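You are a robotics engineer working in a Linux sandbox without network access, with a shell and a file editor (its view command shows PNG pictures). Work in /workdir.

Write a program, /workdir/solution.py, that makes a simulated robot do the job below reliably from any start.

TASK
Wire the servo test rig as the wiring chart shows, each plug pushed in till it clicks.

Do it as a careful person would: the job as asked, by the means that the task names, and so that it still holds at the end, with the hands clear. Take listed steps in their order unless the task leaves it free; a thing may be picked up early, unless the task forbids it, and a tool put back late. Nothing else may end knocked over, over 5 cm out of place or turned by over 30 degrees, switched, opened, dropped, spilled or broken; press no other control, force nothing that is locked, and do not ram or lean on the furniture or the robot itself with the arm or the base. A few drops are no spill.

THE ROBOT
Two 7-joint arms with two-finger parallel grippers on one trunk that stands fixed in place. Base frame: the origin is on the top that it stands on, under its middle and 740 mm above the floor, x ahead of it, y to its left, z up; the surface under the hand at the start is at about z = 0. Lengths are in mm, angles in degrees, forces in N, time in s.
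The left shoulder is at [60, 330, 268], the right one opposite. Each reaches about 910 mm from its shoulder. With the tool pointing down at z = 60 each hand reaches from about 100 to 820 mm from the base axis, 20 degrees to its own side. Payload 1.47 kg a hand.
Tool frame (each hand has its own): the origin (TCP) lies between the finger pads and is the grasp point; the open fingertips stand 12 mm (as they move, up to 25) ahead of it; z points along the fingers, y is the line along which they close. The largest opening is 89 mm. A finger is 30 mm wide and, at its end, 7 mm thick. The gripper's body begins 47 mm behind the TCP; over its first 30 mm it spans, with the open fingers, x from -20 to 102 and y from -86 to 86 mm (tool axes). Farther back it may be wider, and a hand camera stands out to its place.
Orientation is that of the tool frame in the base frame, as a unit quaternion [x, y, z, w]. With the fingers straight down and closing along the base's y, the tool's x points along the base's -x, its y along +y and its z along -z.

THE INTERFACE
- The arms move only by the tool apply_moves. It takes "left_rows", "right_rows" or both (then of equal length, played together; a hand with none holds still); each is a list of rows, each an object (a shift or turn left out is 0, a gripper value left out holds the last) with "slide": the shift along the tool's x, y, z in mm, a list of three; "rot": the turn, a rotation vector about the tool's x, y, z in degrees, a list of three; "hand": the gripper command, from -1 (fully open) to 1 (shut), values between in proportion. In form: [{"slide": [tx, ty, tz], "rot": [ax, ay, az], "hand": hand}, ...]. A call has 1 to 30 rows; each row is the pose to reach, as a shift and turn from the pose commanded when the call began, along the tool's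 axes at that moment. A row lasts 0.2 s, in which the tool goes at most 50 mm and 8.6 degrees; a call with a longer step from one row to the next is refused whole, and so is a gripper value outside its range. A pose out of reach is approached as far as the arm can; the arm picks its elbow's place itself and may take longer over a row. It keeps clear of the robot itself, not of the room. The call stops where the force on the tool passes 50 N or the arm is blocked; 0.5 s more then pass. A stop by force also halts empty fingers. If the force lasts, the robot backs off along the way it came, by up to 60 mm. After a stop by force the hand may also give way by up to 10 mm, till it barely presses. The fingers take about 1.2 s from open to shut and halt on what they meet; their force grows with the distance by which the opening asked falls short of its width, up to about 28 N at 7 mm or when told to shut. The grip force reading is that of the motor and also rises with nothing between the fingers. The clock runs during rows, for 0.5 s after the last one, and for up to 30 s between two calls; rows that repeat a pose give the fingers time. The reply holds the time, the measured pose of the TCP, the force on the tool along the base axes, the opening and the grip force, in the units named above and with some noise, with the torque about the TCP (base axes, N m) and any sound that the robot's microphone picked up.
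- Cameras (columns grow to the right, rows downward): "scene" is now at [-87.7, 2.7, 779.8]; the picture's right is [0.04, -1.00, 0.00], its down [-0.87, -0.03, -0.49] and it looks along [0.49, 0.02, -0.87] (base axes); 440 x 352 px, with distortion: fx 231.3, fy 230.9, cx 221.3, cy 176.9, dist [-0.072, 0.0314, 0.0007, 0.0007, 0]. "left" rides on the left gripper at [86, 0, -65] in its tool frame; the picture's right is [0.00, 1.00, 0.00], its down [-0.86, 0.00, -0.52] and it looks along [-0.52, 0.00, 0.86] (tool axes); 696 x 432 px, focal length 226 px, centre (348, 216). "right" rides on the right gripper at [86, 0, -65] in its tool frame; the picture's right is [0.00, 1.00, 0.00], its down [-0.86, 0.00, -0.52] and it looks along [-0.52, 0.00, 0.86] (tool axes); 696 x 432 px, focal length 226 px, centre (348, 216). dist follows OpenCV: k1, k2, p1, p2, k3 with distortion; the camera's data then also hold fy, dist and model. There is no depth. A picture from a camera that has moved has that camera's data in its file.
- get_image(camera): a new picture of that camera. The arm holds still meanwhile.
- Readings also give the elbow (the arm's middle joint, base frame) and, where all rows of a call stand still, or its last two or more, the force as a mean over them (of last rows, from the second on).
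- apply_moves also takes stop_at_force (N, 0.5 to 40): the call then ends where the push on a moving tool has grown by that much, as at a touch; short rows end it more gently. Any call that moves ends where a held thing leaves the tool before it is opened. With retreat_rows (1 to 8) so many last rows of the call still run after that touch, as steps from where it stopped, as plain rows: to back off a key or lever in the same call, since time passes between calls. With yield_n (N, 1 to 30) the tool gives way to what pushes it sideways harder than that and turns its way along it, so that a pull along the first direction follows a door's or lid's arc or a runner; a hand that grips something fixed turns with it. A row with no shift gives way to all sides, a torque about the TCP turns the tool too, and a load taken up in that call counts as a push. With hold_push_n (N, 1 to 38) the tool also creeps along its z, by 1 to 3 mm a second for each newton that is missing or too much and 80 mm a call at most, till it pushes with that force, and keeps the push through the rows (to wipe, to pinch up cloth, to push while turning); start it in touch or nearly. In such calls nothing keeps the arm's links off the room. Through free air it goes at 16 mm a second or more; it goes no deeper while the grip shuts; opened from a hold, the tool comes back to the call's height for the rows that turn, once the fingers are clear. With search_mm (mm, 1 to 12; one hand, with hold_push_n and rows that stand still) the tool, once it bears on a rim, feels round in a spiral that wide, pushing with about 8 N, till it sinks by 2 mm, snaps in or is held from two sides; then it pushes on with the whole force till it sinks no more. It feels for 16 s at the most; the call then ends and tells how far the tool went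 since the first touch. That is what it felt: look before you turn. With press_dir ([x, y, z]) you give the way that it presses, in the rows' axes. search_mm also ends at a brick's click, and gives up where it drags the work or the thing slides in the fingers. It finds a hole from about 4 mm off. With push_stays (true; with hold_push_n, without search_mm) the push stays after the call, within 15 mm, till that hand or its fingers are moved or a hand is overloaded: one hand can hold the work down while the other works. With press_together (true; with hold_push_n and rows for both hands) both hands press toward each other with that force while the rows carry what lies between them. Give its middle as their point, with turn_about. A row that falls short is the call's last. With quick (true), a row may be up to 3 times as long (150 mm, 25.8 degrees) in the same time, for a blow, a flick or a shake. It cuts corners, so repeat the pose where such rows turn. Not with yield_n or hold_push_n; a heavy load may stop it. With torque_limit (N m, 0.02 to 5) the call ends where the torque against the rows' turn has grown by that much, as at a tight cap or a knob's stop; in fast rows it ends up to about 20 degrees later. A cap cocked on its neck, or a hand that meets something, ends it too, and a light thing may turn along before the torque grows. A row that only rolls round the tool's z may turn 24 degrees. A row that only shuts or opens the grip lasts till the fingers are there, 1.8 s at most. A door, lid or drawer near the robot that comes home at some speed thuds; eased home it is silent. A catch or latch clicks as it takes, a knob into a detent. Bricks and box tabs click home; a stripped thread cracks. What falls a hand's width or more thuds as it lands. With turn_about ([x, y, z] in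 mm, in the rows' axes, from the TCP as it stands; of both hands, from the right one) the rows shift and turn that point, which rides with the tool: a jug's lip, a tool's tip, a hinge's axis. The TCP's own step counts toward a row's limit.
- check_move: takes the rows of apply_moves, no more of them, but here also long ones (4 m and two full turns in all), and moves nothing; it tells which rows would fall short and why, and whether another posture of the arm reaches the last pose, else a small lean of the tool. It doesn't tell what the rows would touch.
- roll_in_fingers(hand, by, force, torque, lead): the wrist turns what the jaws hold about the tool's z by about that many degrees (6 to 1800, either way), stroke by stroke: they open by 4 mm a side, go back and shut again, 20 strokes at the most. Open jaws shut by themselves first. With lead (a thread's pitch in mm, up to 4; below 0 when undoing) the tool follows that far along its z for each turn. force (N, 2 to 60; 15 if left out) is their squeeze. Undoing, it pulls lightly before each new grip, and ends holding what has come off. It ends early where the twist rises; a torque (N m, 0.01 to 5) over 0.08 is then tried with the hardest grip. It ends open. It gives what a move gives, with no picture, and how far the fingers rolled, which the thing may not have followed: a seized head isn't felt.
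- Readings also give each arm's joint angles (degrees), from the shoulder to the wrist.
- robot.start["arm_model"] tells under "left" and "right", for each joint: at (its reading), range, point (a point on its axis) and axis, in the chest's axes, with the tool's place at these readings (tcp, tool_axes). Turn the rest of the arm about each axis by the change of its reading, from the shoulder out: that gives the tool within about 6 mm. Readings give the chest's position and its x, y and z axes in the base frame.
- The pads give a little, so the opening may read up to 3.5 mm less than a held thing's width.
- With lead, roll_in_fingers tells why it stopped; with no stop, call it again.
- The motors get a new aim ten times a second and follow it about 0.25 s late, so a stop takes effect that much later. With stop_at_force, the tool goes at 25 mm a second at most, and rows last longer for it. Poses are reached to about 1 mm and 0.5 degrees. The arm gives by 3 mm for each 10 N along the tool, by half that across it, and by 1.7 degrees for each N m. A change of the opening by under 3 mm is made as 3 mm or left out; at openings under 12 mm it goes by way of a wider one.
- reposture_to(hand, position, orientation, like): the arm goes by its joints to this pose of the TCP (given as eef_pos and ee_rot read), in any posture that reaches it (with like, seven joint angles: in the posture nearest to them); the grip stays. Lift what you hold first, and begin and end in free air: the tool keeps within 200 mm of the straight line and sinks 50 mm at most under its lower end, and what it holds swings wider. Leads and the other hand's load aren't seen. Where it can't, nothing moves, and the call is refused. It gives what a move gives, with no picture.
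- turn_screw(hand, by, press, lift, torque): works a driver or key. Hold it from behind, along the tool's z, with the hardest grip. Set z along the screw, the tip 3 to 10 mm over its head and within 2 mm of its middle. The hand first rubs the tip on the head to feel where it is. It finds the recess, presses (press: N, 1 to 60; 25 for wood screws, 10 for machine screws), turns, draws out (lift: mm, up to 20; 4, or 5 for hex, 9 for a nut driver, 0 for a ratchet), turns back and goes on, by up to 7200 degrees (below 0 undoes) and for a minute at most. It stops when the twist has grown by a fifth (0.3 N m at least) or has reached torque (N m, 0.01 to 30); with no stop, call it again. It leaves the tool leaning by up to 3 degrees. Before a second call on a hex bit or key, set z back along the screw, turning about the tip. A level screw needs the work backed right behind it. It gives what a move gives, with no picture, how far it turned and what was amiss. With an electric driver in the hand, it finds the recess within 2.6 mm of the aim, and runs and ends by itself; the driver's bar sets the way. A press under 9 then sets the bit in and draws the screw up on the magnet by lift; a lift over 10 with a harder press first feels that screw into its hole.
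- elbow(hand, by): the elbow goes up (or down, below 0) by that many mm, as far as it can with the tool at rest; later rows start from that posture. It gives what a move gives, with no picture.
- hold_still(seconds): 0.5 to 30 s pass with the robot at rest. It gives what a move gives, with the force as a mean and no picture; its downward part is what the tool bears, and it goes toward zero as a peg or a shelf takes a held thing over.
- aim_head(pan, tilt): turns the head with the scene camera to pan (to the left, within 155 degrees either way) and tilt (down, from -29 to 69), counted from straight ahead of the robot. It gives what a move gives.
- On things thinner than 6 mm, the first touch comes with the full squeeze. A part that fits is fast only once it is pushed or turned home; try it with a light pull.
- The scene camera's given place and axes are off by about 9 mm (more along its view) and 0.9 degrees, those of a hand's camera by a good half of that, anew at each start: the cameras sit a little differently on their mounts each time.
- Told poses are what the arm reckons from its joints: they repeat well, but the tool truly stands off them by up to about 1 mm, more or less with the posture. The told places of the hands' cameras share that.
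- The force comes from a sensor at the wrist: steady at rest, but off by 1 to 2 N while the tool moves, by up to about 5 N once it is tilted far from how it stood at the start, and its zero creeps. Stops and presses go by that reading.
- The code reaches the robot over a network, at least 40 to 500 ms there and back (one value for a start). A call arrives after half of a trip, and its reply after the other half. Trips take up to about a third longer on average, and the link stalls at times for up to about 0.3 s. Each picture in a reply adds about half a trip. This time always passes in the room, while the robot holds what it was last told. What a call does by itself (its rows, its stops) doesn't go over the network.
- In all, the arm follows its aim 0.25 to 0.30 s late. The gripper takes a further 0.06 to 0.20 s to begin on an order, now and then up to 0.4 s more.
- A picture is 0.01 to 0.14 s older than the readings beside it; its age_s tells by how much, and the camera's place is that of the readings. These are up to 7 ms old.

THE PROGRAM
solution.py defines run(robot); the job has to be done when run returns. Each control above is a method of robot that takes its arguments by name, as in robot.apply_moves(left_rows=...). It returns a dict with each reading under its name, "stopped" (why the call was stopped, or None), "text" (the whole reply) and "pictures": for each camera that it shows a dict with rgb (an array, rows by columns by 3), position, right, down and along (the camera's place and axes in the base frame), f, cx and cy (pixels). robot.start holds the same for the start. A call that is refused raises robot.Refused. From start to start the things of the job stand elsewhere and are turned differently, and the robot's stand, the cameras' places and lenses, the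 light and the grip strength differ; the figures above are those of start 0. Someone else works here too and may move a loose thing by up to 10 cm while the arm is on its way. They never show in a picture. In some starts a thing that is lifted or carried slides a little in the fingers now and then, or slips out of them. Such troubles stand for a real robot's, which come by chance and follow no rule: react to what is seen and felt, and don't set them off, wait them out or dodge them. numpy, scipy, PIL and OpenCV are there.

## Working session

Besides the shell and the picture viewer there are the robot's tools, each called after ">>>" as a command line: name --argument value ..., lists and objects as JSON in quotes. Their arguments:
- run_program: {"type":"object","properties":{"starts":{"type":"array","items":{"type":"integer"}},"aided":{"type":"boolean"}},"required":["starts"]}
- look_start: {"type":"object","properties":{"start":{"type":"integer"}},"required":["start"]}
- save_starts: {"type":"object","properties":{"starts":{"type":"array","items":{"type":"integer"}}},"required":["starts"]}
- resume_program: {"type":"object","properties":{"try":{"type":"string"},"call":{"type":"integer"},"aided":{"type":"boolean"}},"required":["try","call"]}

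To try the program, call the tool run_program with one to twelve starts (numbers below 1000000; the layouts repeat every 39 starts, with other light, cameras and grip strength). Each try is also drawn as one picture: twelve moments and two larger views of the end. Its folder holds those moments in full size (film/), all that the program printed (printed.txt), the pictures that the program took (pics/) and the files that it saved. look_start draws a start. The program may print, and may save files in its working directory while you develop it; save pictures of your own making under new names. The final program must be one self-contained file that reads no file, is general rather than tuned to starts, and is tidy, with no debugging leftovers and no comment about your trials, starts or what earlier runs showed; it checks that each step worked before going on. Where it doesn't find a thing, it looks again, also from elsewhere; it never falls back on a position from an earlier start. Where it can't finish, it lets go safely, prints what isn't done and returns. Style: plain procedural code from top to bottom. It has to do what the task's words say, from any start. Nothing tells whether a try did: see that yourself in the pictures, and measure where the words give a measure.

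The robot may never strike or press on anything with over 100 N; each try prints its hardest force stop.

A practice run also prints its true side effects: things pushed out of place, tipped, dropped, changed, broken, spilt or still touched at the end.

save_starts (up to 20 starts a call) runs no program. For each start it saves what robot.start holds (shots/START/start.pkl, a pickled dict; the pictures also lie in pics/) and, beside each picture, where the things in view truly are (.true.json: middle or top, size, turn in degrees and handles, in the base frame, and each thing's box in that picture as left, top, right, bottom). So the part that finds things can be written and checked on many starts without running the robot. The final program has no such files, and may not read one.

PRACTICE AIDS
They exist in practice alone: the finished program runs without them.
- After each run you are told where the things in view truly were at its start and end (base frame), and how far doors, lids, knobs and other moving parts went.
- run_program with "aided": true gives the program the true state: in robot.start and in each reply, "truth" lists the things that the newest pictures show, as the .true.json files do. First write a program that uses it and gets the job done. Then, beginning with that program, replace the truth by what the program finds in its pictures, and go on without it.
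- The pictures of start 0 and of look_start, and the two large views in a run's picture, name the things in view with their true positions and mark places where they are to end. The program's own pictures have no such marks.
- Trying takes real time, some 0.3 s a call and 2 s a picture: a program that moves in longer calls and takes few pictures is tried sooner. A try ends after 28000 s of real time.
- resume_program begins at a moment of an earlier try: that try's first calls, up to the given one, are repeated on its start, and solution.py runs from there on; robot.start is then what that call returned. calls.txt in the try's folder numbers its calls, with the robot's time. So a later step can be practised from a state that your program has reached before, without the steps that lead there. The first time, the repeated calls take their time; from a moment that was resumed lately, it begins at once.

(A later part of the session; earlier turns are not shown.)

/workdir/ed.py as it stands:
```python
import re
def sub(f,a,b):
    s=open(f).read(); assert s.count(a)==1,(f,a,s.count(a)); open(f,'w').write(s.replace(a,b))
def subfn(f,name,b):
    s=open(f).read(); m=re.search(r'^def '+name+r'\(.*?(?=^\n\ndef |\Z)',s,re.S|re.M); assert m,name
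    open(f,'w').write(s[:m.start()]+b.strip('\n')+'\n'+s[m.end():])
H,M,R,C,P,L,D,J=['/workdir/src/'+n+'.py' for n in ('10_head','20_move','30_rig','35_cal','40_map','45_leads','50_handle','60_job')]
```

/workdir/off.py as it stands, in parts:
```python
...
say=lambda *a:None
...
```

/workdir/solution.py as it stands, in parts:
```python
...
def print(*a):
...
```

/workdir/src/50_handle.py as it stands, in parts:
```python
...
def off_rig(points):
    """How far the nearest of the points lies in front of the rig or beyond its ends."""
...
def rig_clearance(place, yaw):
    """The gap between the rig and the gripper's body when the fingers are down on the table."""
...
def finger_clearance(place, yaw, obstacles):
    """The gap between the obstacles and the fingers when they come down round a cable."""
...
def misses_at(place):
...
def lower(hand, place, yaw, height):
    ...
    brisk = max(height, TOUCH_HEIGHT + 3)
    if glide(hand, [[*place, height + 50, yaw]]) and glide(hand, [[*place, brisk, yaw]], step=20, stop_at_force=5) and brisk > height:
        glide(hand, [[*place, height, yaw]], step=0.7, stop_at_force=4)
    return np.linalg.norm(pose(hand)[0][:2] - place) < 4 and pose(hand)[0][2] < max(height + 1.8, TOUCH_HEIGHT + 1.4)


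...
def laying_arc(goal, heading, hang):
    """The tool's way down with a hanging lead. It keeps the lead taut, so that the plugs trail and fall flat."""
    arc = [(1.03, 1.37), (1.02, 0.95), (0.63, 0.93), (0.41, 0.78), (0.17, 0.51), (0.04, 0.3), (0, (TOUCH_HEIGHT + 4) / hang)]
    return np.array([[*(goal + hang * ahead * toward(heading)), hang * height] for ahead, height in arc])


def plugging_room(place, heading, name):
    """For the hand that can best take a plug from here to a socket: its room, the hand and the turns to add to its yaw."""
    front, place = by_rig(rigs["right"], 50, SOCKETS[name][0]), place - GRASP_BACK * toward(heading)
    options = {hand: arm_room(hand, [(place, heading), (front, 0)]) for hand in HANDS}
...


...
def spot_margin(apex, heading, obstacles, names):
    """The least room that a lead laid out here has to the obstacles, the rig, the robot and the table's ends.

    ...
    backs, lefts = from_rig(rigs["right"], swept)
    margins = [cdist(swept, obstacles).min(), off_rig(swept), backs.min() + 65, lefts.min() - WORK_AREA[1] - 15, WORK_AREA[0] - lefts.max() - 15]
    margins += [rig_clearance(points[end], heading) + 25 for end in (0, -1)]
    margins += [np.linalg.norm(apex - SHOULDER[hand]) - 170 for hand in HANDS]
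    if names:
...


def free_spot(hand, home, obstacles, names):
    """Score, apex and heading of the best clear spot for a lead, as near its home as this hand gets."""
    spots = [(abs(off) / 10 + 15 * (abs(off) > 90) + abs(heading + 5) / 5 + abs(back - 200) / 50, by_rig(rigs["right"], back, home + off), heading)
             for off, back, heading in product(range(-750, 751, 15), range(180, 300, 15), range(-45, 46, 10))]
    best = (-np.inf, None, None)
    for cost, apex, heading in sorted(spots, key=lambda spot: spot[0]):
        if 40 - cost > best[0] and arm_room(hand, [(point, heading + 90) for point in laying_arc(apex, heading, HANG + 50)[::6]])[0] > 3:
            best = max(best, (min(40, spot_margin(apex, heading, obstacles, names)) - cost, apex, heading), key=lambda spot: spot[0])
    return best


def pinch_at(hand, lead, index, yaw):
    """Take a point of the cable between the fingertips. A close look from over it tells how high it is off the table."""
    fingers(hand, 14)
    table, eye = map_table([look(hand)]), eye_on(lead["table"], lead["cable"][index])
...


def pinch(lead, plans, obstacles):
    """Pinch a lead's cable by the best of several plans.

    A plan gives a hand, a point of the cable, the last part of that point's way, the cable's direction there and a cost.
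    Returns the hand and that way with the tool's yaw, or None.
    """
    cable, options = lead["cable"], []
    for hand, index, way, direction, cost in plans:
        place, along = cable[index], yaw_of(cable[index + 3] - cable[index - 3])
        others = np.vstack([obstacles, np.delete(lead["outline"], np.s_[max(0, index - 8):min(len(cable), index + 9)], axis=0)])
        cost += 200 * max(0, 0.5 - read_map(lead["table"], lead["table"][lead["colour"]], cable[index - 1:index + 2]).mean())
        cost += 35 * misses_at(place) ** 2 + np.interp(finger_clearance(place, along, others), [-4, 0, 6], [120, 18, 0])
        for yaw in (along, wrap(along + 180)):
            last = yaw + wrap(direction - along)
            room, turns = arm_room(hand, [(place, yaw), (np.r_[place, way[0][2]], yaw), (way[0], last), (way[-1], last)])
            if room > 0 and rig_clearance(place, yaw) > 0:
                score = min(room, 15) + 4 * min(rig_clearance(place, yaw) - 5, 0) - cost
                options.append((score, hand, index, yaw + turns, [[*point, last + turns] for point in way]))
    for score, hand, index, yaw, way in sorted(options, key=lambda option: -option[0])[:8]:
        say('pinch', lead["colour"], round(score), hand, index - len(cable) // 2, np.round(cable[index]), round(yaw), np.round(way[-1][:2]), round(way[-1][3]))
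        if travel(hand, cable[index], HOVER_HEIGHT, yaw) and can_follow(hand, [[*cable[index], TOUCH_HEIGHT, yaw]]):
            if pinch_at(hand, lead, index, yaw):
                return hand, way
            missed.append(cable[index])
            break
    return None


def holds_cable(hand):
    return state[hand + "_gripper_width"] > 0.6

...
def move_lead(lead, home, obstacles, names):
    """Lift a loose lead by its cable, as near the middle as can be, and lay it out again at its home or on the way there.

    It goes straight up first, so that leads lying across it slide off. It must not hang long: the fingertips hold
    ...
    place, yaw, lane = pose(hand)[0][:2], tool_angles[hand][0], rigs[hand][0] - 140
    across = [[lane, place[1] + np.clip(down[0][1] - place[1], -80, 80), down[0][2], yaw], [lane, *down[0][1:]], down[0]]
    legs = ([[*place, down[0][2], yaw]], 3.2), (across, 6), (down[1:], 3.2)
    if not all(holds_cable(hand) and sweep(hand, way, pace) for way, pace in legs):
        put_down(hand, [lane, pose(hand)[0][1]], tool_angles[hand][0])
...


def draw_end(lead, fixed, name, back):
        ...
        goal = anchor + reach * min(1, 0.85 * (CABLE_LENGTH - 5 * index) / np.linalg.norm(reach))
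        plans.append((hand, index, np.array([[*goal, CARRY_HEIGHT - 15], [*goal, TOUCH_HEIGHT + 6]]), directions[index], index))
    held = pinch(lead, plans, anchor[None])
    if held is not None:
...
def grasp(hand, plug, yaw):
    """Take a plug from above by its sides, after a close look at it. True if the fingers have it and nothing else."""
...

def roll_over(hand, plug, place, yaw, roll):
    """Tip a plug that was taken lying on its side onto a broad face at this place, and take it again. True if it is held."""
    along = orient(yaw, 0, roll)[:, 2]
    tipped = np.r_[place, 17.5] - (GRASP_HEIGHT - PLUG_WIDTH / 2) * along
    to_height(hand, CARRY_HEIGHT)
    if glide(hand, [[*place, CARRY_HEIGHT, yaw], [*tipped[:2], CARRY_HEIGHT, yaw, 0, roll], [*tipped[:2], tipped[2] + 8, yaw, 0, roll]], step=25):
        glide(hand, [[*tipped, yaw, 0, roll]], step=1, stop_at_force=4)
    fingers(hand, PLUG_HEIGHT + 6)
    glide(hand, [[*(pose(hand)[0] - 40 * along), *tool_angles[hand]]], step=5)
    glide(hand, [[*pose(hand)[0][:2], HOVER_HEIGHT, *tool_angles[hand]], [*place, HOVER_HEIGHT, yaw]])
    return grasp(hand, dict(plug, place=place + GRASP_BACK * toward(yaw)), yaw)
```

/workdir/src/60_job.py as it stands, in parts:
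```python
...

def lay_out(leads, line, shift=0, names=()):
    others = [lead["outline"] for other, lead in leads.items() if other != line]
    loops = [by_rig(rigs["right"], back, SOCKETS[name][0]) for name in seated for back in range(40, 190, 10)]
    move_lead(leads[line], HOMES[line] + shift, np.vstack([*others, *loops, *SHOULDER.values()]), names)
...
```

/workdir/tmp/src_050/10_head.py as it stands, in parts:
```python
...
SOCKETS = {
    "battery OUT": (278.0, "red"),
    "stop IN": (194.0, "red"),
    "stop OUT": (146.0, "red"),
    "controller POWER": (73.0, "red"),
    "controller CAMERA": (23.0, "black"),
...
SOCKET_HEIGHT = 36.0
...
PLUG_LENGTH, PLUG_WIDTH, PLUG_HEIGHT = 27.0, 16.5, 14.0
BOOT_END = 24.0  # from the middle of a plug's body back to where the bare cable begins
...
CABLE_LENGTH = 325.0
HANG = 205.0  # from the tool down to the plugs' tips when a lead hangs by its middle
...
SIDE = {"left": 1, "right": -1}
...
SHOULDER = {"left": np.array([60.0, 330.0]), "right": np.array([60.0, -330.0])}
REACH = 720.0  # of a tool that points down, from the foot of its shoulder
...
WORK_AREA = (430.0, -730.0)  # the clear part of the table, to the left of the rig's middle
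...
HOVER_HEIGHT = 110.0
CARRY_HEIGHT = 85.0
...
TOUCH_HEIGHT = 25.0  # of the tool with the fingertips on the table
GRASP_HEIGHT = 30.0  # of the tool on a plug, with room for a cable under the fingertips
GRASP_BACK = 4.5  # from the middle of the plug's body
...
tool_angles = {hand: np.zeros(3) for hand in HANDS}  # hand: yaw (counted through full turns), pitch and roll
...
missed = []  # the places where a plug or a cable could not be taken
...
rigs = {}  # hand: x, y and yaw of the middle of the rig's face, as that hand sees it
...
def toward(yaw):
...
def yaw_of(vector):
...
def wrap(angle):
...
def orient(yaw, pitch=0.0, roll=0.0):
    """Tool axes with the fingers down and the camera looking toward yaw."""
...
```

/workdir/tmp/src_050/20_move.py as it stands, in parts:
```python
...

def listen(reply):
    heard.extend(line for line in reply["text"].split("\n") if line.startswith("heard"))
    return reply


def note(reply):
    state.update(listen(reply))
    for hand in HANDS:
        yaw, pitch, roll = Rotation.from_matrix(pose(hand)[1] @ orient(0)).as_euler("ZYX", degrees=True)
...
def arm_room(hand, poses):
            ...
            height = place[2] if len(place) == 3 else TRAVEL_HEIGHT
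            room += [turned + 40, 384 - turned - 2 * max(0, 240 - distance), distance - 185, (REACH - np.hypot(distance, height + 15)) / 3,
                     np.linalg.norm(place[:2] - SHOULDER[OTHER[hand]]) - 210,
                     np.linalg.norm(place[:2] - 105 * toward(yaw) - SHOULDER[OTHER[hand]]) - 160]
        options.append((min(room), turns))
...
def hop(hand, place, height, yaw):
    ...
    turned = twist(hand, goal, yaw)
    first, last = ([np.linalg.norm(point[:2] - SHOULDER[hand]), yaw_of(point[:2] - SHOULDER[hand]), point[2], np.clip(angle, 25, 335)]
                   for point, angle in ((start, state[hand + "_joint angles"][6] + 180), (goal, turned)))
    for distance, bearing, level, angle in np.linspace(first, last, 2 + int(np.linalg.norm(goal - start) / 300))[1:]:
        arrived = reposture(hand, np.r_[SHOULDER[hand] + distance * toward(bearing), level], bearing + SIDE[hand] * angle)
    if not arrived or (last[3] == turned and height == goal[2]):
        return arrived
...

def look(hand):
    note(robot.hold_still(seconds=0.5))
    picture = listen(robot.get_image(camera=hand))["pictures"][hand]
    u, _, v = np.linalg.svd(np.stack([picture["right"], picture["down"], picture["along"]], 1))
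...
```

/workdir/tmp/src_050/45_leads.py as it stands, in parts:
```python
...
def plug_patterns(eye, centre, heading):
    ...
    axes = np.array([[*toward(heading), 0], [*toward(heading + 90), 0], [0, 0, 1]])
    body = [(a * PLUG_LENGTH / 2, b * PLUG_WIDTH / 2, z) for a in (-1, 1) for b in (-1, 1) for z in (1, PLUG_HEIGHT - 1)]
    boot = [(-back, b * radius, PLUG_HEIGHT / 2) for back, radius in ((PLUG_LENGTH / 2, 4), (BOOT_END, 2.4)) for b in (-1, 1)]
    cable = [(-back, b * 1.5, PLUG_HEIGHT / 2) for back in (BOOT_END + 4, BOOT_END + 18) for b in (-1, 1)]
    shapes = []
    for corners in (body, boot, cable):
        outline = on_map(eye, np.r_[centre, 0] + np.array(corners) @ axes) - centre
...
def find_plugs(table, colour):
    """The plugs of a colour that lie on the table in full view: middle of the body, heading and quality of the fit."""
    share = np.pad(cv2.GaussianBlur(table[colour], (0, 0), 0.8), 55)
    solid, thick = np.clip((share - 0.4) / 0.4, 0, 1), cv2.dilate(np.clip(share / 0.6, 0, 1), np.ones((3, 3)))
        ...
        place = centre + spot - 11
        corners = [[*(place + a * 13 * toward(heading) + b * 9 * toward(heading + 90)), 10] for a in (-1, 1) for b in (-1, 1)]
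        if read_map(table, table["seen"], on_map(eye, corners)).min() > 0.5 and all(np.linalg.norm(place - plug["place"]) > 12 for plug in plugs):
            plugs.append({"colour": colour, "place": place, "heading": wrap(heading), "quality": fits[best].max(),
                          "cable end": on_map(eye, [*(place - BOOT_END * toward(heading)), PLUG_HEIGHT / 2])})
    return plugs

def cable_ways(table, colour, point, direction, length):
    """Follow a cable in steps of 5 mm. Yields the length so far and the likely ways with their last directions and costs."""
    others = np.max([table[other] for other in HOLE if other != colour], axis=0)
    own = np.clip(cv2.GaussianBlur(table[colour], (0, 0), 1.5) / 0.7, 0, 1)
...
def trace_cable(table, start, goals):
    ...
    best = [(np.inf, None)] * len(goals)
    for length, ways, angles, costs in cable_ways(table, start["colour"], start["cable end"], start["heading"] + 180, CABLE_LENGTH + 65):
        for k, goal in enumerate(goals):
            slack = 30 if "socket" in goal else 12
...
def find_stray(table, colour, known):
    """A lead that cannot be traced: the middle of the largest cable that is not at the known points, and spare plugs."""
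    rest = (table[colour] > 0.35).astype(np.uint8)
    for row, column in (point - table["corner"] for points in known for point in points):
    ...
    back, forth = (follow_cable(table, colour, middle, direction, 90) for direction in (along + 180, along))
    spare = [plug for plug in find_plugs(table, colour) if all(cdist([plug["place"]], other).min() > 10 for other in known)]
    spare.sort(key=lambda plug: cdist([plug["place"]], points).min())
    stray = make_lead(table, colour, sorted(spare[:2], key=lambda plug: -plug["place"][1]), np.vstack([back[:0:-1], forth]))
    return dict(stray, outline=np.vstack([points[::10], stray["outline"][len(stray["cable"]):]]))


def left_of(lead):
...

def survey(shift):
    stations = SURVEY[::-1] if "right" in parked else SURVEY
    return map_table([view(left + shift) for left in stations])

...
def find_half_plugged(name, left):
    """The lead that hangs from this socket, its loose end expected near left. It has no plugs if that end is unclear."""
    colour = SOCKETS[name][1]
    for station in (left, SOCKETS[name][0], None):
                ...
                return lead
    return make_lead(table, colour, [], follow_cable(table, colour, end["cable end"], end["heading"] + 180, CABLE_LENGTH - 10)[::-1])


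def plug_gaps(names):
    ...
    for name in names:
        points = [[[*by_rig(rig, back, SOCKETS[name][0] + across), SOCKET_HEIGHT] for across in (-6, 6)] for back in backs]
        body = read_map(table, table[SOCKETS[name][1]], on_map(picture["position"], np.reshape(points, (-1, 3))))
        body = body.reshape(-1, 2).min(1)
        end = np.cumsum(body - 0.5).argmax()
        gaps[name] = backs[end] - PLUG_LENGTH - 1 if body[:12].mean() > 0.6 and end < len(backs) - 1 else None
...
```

```bash
cd /workdir; cp -r src tmp/src_053; python3 - <<'E'
exec(open('ed.py').read())
# ---- moving
sub(M,'''            room += [turned + 40, 384 - turned - 2 * max(0, 240 - distance), distance - 185, (REACH - np.hypot(distance, height + 15)) / 3,
''','''            room += [turned + 40, 384 - turned - 2 * max(0, 240 - distance),
                     distance - 185, (REACH - np.hypot(distance, height + 15)) / 3,
''')
sub(M,'''    first, last = ([np.linalg.norm(point[:2] - SHOULDER[hand]), yaw_of(point[:2] - SHOULDER[hand]), point[2], np.clip(angle, 25, 335)]
''','''    first, last = ([np.linalg.norm(point[:2] - SHOULDER[hand]), yaw_of(point[:2] - SHOULDER[hand]),
                    point[2], np.clip(angle, 25, 335)]
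''')
sub(M,'''        arrived = reposture(hand, np.r_[SHOULDER[hand] + distance * toward(bearing), level], bearing + SIDE[hand] * angle)
''','''        position = np.r_[SHOULDER[hand] + distance * toward(bearing), level]
        arrived = reposture(hand, position, bearing + SIDE[hand] * angle)
''')
sub(M,'''def listen(reply):
''','''def listen(reply):
    """Keep the sounds that a reply tells of."""
''')
sub(M,'''def note(reply):
''','''def note(reply):
    """Keep a reply's readings."""
''')
sub(M,'''def look(hand):
''','''def look(hand):
    """A picture from a hand's camera, taken at rest."""
''')
# ---- leads
sub(L,'''    body = [(a * PLUG_LENGTH / 2, b * PLUG_WIDTH / 2, z) for a in (-1, 1) for b in (-1, 1) for z in (1, PLUG_HEIGHT - 1)]
    boot = [(-back, b * radius, PLUG_HEIGHT / 2) for back, radius in ((PLUG_LENGTH / 2, 4), (BOOT_END, 2.4)) for b in (-1, 1)]
''','''    body = [(a * PLUG_LENGTH / 2, b * PLUG_WIDTH / 2, z)
            for a in (-1, 1) for b in (-1, 1) for z in (1, PLUG_HEIGHT - 1)]
    boot = [(-back, b * radius, PLUG_HEIGHT / 2)
            for back, radius in ((PLUG_LENGTH / 2, 4), (BOOT_END, 2.4)) for b in (-1, 1)]
''')
sub(L,'''        corners = [[*(place + a * 13 * toward(heading) + b * 9 * toward(heading + 90)), 10] for a in (-1, 1) for b in (-1, 1)]
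        if read_map(table, table["seen"], on_map(eye, corners)).min() > 0.5 and all(np.linalg.norm(place - plug["place"]) > 12 for plug in plugs):
''','''        corners = [[*(place + a * 13 * toward(heading) + b * 9 * toward(heading + 90)), 10]
                   for a in (-1, 1) for b in (-1, 1)]
        in_view = read_map(table, table["seen"], on_map(eye, corners)).min() > 0.5
        if in_view and all(np.linalg.norm(place - plug["place"]) > 12 for plug in plugs):
''')
sub(L,'''    """Follow a cable in steps of 5 mm. Yields the length so far and the likely ways with their last directions and costs."""
''','''    """Follow a cable in steps of 5 mm. Yields the length so far, the likely ways, their last directions and costs."""
''')
sub(L,'''    for length, ways, angles, costs in cable_ways(table, start["colour"], start["cable end"], start["heading"] + 180, CABLE_LENGTH + 65):
''','''    search = cable_ways(table, start["colour"], start["cable end"], start["heading"] + 180, CABLE_LENGTH + 65)
    for length, ways, angles, costs in search:
''')
sub(L,'''    """A lead that cannot be traced: the middle of the largest cable that is not at the known points, and spare plugs."""
''','''    """A lead that cannot be traced: the middle of the largest cable off the known points, and the spare plugs."""
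''')
sub(L,'''    spare = [plug for plug in find_plugs(table, colour) if all(cdist([plug["place"]], other).min() > 10 for other in known)]
    spare.sort(key=lambda plug: cdist([plug["place"]], points).min())
    stray = make_lead(table, colour, sorted(spare[:2], key=lambda plug: -plug["place"][1]), np.vstack([back[:0:-1], forth]))
''','''    spare = [plug for plug in find_plugs(table, colour)
             if all(cdist([plug["place"]], other).min() > 10 for other in known)]
    spare.sort(key=lambda plug: cdist([plug["place"]], points).min())
    plugs = sorted(spare[:2], key=lambda plug: -plug["place"][1])
    stray = make_lead(table, colour, plugs, np.vstack([back[:0:-1], forth]))
''')
sub(L,'''    """The lead that hangs from this socket, its loose end expected near left. It has no plugs if that end is unclear."""
''','''    """The lead that hangs from this socket, its loose end expected near left; without plugs if that end is unclear."""
''')
sub(L,'''    return make_lead(table, colour, [], follow_cable(table, colour, end["cable end"], end["heading"] + 180, CABLE_LENGTH - 10)[::-1])
''','''    cable = follow_cable(table, colour, end["cable end"], end["heading"] + 180, CABLE_LENGTH - 10)
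    return make_lead(table, colour, [], cable[::-1])
''')
sub(L,'''        points = [[[*by_rig(rig, back, SOCKETS[name][0] + across), SOCKET_HEIGHT] for across in (-6, 6)] for back in backs]
        body = read_map(table, table[SOCKETS[name][1]], on_map(picture["position"], np.reshape(points, (-1, 3))))
        body = body.reshape(-1, 2).min(1)
''','''        points = [[*by_rig(rig, back, SOCKETS[name][0] + side), SOCKET_HEIGHT] for back in backs for side in (-6, 6)]
        body = read_map(table, table[SOCKETS[name][1]], on_map(picture["position"], points)).reshape(-1, 2).min(1)
''')
sub(L,'''    """The plugs of a colour that lie on the table in full view: middle of the body, heading and quality of the fit."""
''','''    """The plugs of a colour that lie on the table in full view: middle of the body, heading and start of the cable."""
''')
sub(L,'''"heading": wrap(heading), "quality": fits[best].max(),
''','''"heading": wrap(heading),
''')
sub(L,'''def survey(shift):
''','''def survey(shift):
    """A map of the whole work area, from views so far left of the usual ones."""
''')
# ---- handling
sub(D,'''    if glide(hand, [[*place, height + 50, yaw]]) and glide(hand, [[*place, brisk, yaw]], step=20, stop_at_force=5) and brisk > height:
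''','''    free = glide(hand, [[*place, height + 50, yaw]]) and glide(hand, [[*place, brisk, yaw]], step=20, stop_at_force=5)
    if free and brisk > height:
''')
sub(D,'''    arc = [(1.03, 1.37), (1.02, 0.95), (0.63, 0.93), (0.41, 0.78), (0.17, 0.51), (0.04, 0.3), (0, (TOUCH_HEIGHT + 4) / hang)]
''','''    arc = [(1.03, 1.37), (1.02, 0.95), (0.63, 0.93), (0.41, 0.78), (0.17, 0.51), (0.04, 0.3),
           (0, (TOUCH_HEIGHT + 4) / hang)]
''')
sub(D,'''    """For the hand that can best take a plug from here to a socket: its room, the hand and the turns to add to its yaw."""
''','''    """For the hand that can best take a plug from here to a socket: its room, the hand and the turns for its yaw."""
''')
sub(D,'''    margins = [cdist(swept, obstacles).min(), off_rig(swept), backs.min() + 65, lefts.min() - WORK_AREA[1] - 15, WORK_AREA[0] - lefts.max() - 15]
''','''    margins = [cdist(swept, obstacles).min(), off_rig(swept), backs.min() + 65,
               lefts.min() - WORK_AREA[1] - 15, WORK_AREA[0] - lefts.max() - 15]
''')
subfn(D,'free_spot','''def free_spot(hand, home, obstacles, names):
    """Score, apex and heading of the best clear spot for a lead, as near its home as this hand gets."""
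    spots = [(abs(off) / 10 + 15 * (abs(off) > 90) + abs(heading + 5) / 5 + abs(back - 200) / 50,
              by_rig(rigs["right"], back, home + off), heading)
             for off, back, heading in product(range(-750, 751, 15), range(180, 300, 15), range(-45, 46, 10))]
    best = (-np.inf, None, None)
    for cost, apex, heading in sorted(spots, key=lambda spot: spot[0]):
        if 40 - cost <= best[0]:
            break
        if arm_room(hand, [(point, heading + 90) for point in laying_arc(apex, heading, HANG + 50)[::6]])[0] > 3:
            score = min(40, spot_margin(apex, heading, obstacles, names)) - cost
            best = max(best, (score, apex, heading), key=lambda spot: spot[0])
    return best
''')
sub(D,'''    """Take a point of the cable between the fingertips. A close look from over it tells how high it is off the table."""
''','''    """Take a point of the cable between the fingertips. A close look from over it tells how high it lies."""
''')
subfn(D,'pinch','''def pinch(lead, plans, obstacles):
    """Pinch a lead's cable by the best of several plans. Returns the hand and its way from there, or None.

    A plan gives a hand, a point of the cable, the last part of that point's way, the cable's direction at the end
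    of it and a cost.
    """
    cable, options = lead["cable"], []
    for hand, index, way, direction, cost in plans:
        place, along = cable[index], yaw_of(cable[index + 3] - cable[index - 3])
        rest = np.delete(lead["outline"], np.s_[max(0, index - 8):min(len(cable), index + 9)], axis=0)
        clearance = finger_clearance(place, along, np.vstack([obstacles, rest]))
        on_top = read_map(lead["table"], lead["table"][lead["colour"]], cable[index - 1:index + 2]).mean()
        cost += 200 * max(0, 0.5 - on_top)
        cost += 35 * misses_at(place) ** 2 + np.interp(clearance, [-4, 0, 6], [120, 18, 0])
        for yaw in (along, wrap(along + 180)):
            last = yaw + wrap(direction - along)
            poses = [(place, yaw), (np.r_[place, way[0][2]], yaw), (way[0], last), (way[-1], last)]
            room, turns = arm_room(hand, poses)
            if room > 0 and rig_clearance(place, yaw) > 0:
                score = min(room, 15) + 4 * min(rig_clearance(place, yaw) - 5, 0) - cost
                options.append((score, hand, index, yaw + turns, [[*point, last + turns] for point in way]))
    for _, hand, index, yaw, way in sorted(options, key=lambda option: -option[0])[:8]:
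        say('pinch', lead["colour"], round(_), hand, index - len(cable) // 2, np.round(cable[index]), round(yaw), np.round(way[-1][:2]), round(way[-1][3]))
        if travel(hand, cable[index], HOVER_HEIGHT, yaw) and can_follow(hand, [[*cable[index], TOUCH_HEIGHT, yaw]]):
            if pinch_at(hand, lead, index, yaw):
                return hand, way
            missed.append(cable[index])
            break
    return None
''')
sub(D,'''    """Lift a loose lead by its cable, as near the middle as can be, and lay it out again at its home or on the way there.
''','''    """Lift a loose lead by its cable, near the middle, and lay it out again at its home or on the way there.
''')
sub(D,'''    across = [[lane, place[1] + np.clip(down[0][1] - place[1], -80, 80), down[0][2], yaw], [lane, *down[0][1:]], down[0]]
''','''    across = [[lane, place[1] + np.clip(down[0][1] - place[1], -80, 80), down[0][2], yaw],
              [lane, *down[0][1:]], down[0]]
''')
sub(D,'''        plans.append((hand, index, np.array([[*goal, CARRY_HEIGHT - 15], [*goal, TOUCH_HEIGHT + 6]]), directions[index], index))
''','''        way = np.array([[*goal, CARRY_HEIGHT - 15], [*goal, TOUCH_HEIGHT + 6]])
        plans.append((hand, index, way, directions[index], index))
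''')
subfn(D,'roll_over','''def roll_over(hand, plug, place, yaw, roll):
    """Tip a plug that was taken lying on its side onto a broad face at this place. True if it is then held again."""
    along = orient(yaw, 0, roll)[:, 2]
    tipped = np.r_[place, 17.5] - (GRASP_HEIGHT - PLUG_WIDTH / 2) * along
    to_height(hand, CARRY_HEIGHT)
    way = [[*place, CARRY_HEIGHT, yaw]] + [[*tipped[:2], level, yaw, 0, roll] for level in (CARRY_HEIGHT, tipped[2] + 8)]
    if glide(hand, way, step=25):
        glide(hand, [[*tipped, yaw, 0, roll]], step=1, stop_at_force=4)
    fingers(hand, PLUG_HEIGHT + 6)
    glide(hand, [[*(pose(hand)[0] - 40 * along), *tool_angles[hand]]], step=5)
    glide(hand, [[*pose(hand)[0][:2], HOVER_HEIGHT, *tool_angles[hand]], [*place, HOVER_HEIGHT, yaw]])
    return grasp(hand, dict(plug, place=place + GRASP_BACK * toward(yaw)), yaw)
''')
sub(D,"for level in (CARRY_HEIGHT, tipped[2] + 8)]","for z in (CARRY_HEIGHT, tipped[2] + 8)]")
sub(D,"[[*tipped[:2], level, yaw, 0, roll] for z","[[*tipped[:2], z, yaw, 0, roll] for z")
sub(J,'''def lay_out(leads, line, shift=0, names=()):
''','''def lay_out(leads, line, shift=0, names=()):
    """Move a line's lead toward its home, clear of the other leads, the plugged loops and the arms' feet."""
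''')
E
grep -n quality src/*.py tmp/v2.py off.py ev.py | head; awk 'length>120 && !/say\(/ {print FILENAME": "FNR": "length}' src/*.py
cat > fin.sh <<'E'
#!/bin/bash
cd /workdir; cat src/*.py | grep -v -E '^\s*say\(|# DEV$' > final.py; python3 -m py_compile final.py
E
chmod +x fin.sh; ./fin.sh; grep -n -E 'say|DEV' final.py; python3 -m pyflakes final.py 2>&1 | head; wc final.py; grep -n -B3 -A1 '^# -----' final.py | head -60
```

```text
tmp/v2.py:10:    print(r,a,[(l['colour'],round(l['cost'])) for l in leads],[(p['colour'],p['place'],round(p['heading']),round(float(p['quality']),2)) for p in singles])
python3.13: No module named pyflakes
 1169  7502 57233 final.py
86-    """The job cannot be taken any further."""
87-
88-
89:# ---------------------------------------------------------------- geometry
90-
--
161-    return np.array([row, column]) + [0.5 * (a - c) / min(a - 2 * b + c, -1e-9) for a, b, c in cuts]
162-
163-
164:# ---------------------------------------------------------------- moving the arms
165-
--
318-    return mounted(picture, mounts[hand])
319-
320-
321:# ---------------------------------------------------------------- seeing the rig
322-
--
424-    raise Unfinished(f"the {hand} camera does not find the rig's sockets")
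425-
426-
427:# ---------------------------------------------------------------- seeing the leads
428-
--
731-    return gaps
732-
733-
734:# ---------------------------------------------------------------- handling the leads
735-
--
1028-    glide(hand, [[*(pose(hand)[0] - 40 * along), *tool_angles[hand]]], step=5)
1029-    glide(hand, [[*pose(hand)[0][:2], HOVER_HEIGHT, *tool_angles[hand]], [*place, HOVER_HEIGHT, yaw]])
1030-    return grasp(hand, dict(plug, place=place + GRASP_BACK * toward(yaw)), yaw)
1031:# ---------------------------------------------------------------- the job
1032-
```

```bash
cd /workdir; sed -i "s/,round(float(p\['quality'\]),2))/)/" tmp/v2.py; printf '\n\n' >> src/50_handle.py; ./fin.sh; grep -n -B3 -A1 '^# -.* the job' final.py
python3 - <<'E'
import ast,re
s=open('/workdir/final.py').read(); t=ast.parse(s)
# unused globals / functions / locals
names=[n.id for n in ast.walk(t) if isinstance(n,ast.Name) and isinstance(n.ctx,ast.Load)]
for n in t.body:
    if isinstance(n,ast.FunctionDef):
        if n.name not in names and n.name!='run': print('unused fn',n.name)
        st={m.id for m in ast.walk(n) if isinstance(m,ast.Name) and isinstance(m.ctx,ast.Store)}|{a.arg for a in n.args.args}
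        ld={m.id for m in ast.walk(n) if isinstance(m,ast.Name) and isinstance(m.ctx,ast.Load)}
        if st-ld-{'_'}: print(n.name,'unused',st-ld-{'_'})
    elif isinstance(n,ast.Assign):
        for m in ast.walk(n):
            if isinstance(m,ast.Name) and isinstance(m.ctx,ast.Store) and m.id not in names: print('unused',m.id)
    elif isinstance(n,(ast.Import,ast.ImportFrom)):
        for a in n.names:
            if (a.asname or a.name) not in names: print('unused import',a.name)
import builtins
defined={n.name for n in ast.walk(t) if isinstance(n,(ast.FunctionDef,ast.ClassDef))}|{m.id for m in ast.walk(t) if isinstance(m,ast.Name) and isinstance(m.ctx,ast.Store)}|{a.arg for a in ast.walk(t) if isinstance(a,ast.arg)}|{(a.asname or a.name) for a in ast.walk(t) if isinstance(a,ast.alias)}|set(dir(builtins))
print('undefined',set(names)-defined)
print([i+1 for i,l in enumerate(s.split('\n')) if len(l)>120])
print(re.findall(r'\n\n\n\n|[^\n]\n\n?def ',s)[:10])
E
cp final.py solution.py; python3 -c "print([(s,s%39) for s in range(3003,3042)])"
```

```text
1030-    return grasp(hand, dict(plug, place=place + GRASP_BACK * toward(yaw)), yaw)
1031-
1032-
1033:# ---------------------------------------------------------------- the job
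1034-
undefined {'reason'}
[]
[]
[(3003, 0), (3004, 1), (3005, 2), (3006, 3), (3007, 4), (3008, 5), (3009, 6), (3010, 7), (3011, 8), (3012, 9), (3013, 10), (3014, 11), (3015, 12), (3016, 13), (3017, 14), (3018, 15), (3019, 16), (3020, 17), (3021, 18), (3022, 19), (3023, 20), (3024, 21), (3025, 22), (3026, 23), (3027, 24), (3028, 25), (3029, 26), (3030, 27), (3031, 28), (3032, 29), (3033, 30), (3034, 31), (3035, 32), (3036, 33), (3037, 34), (3038, 35), (3039, 36), (3040, 37), (3041, 38)]
```

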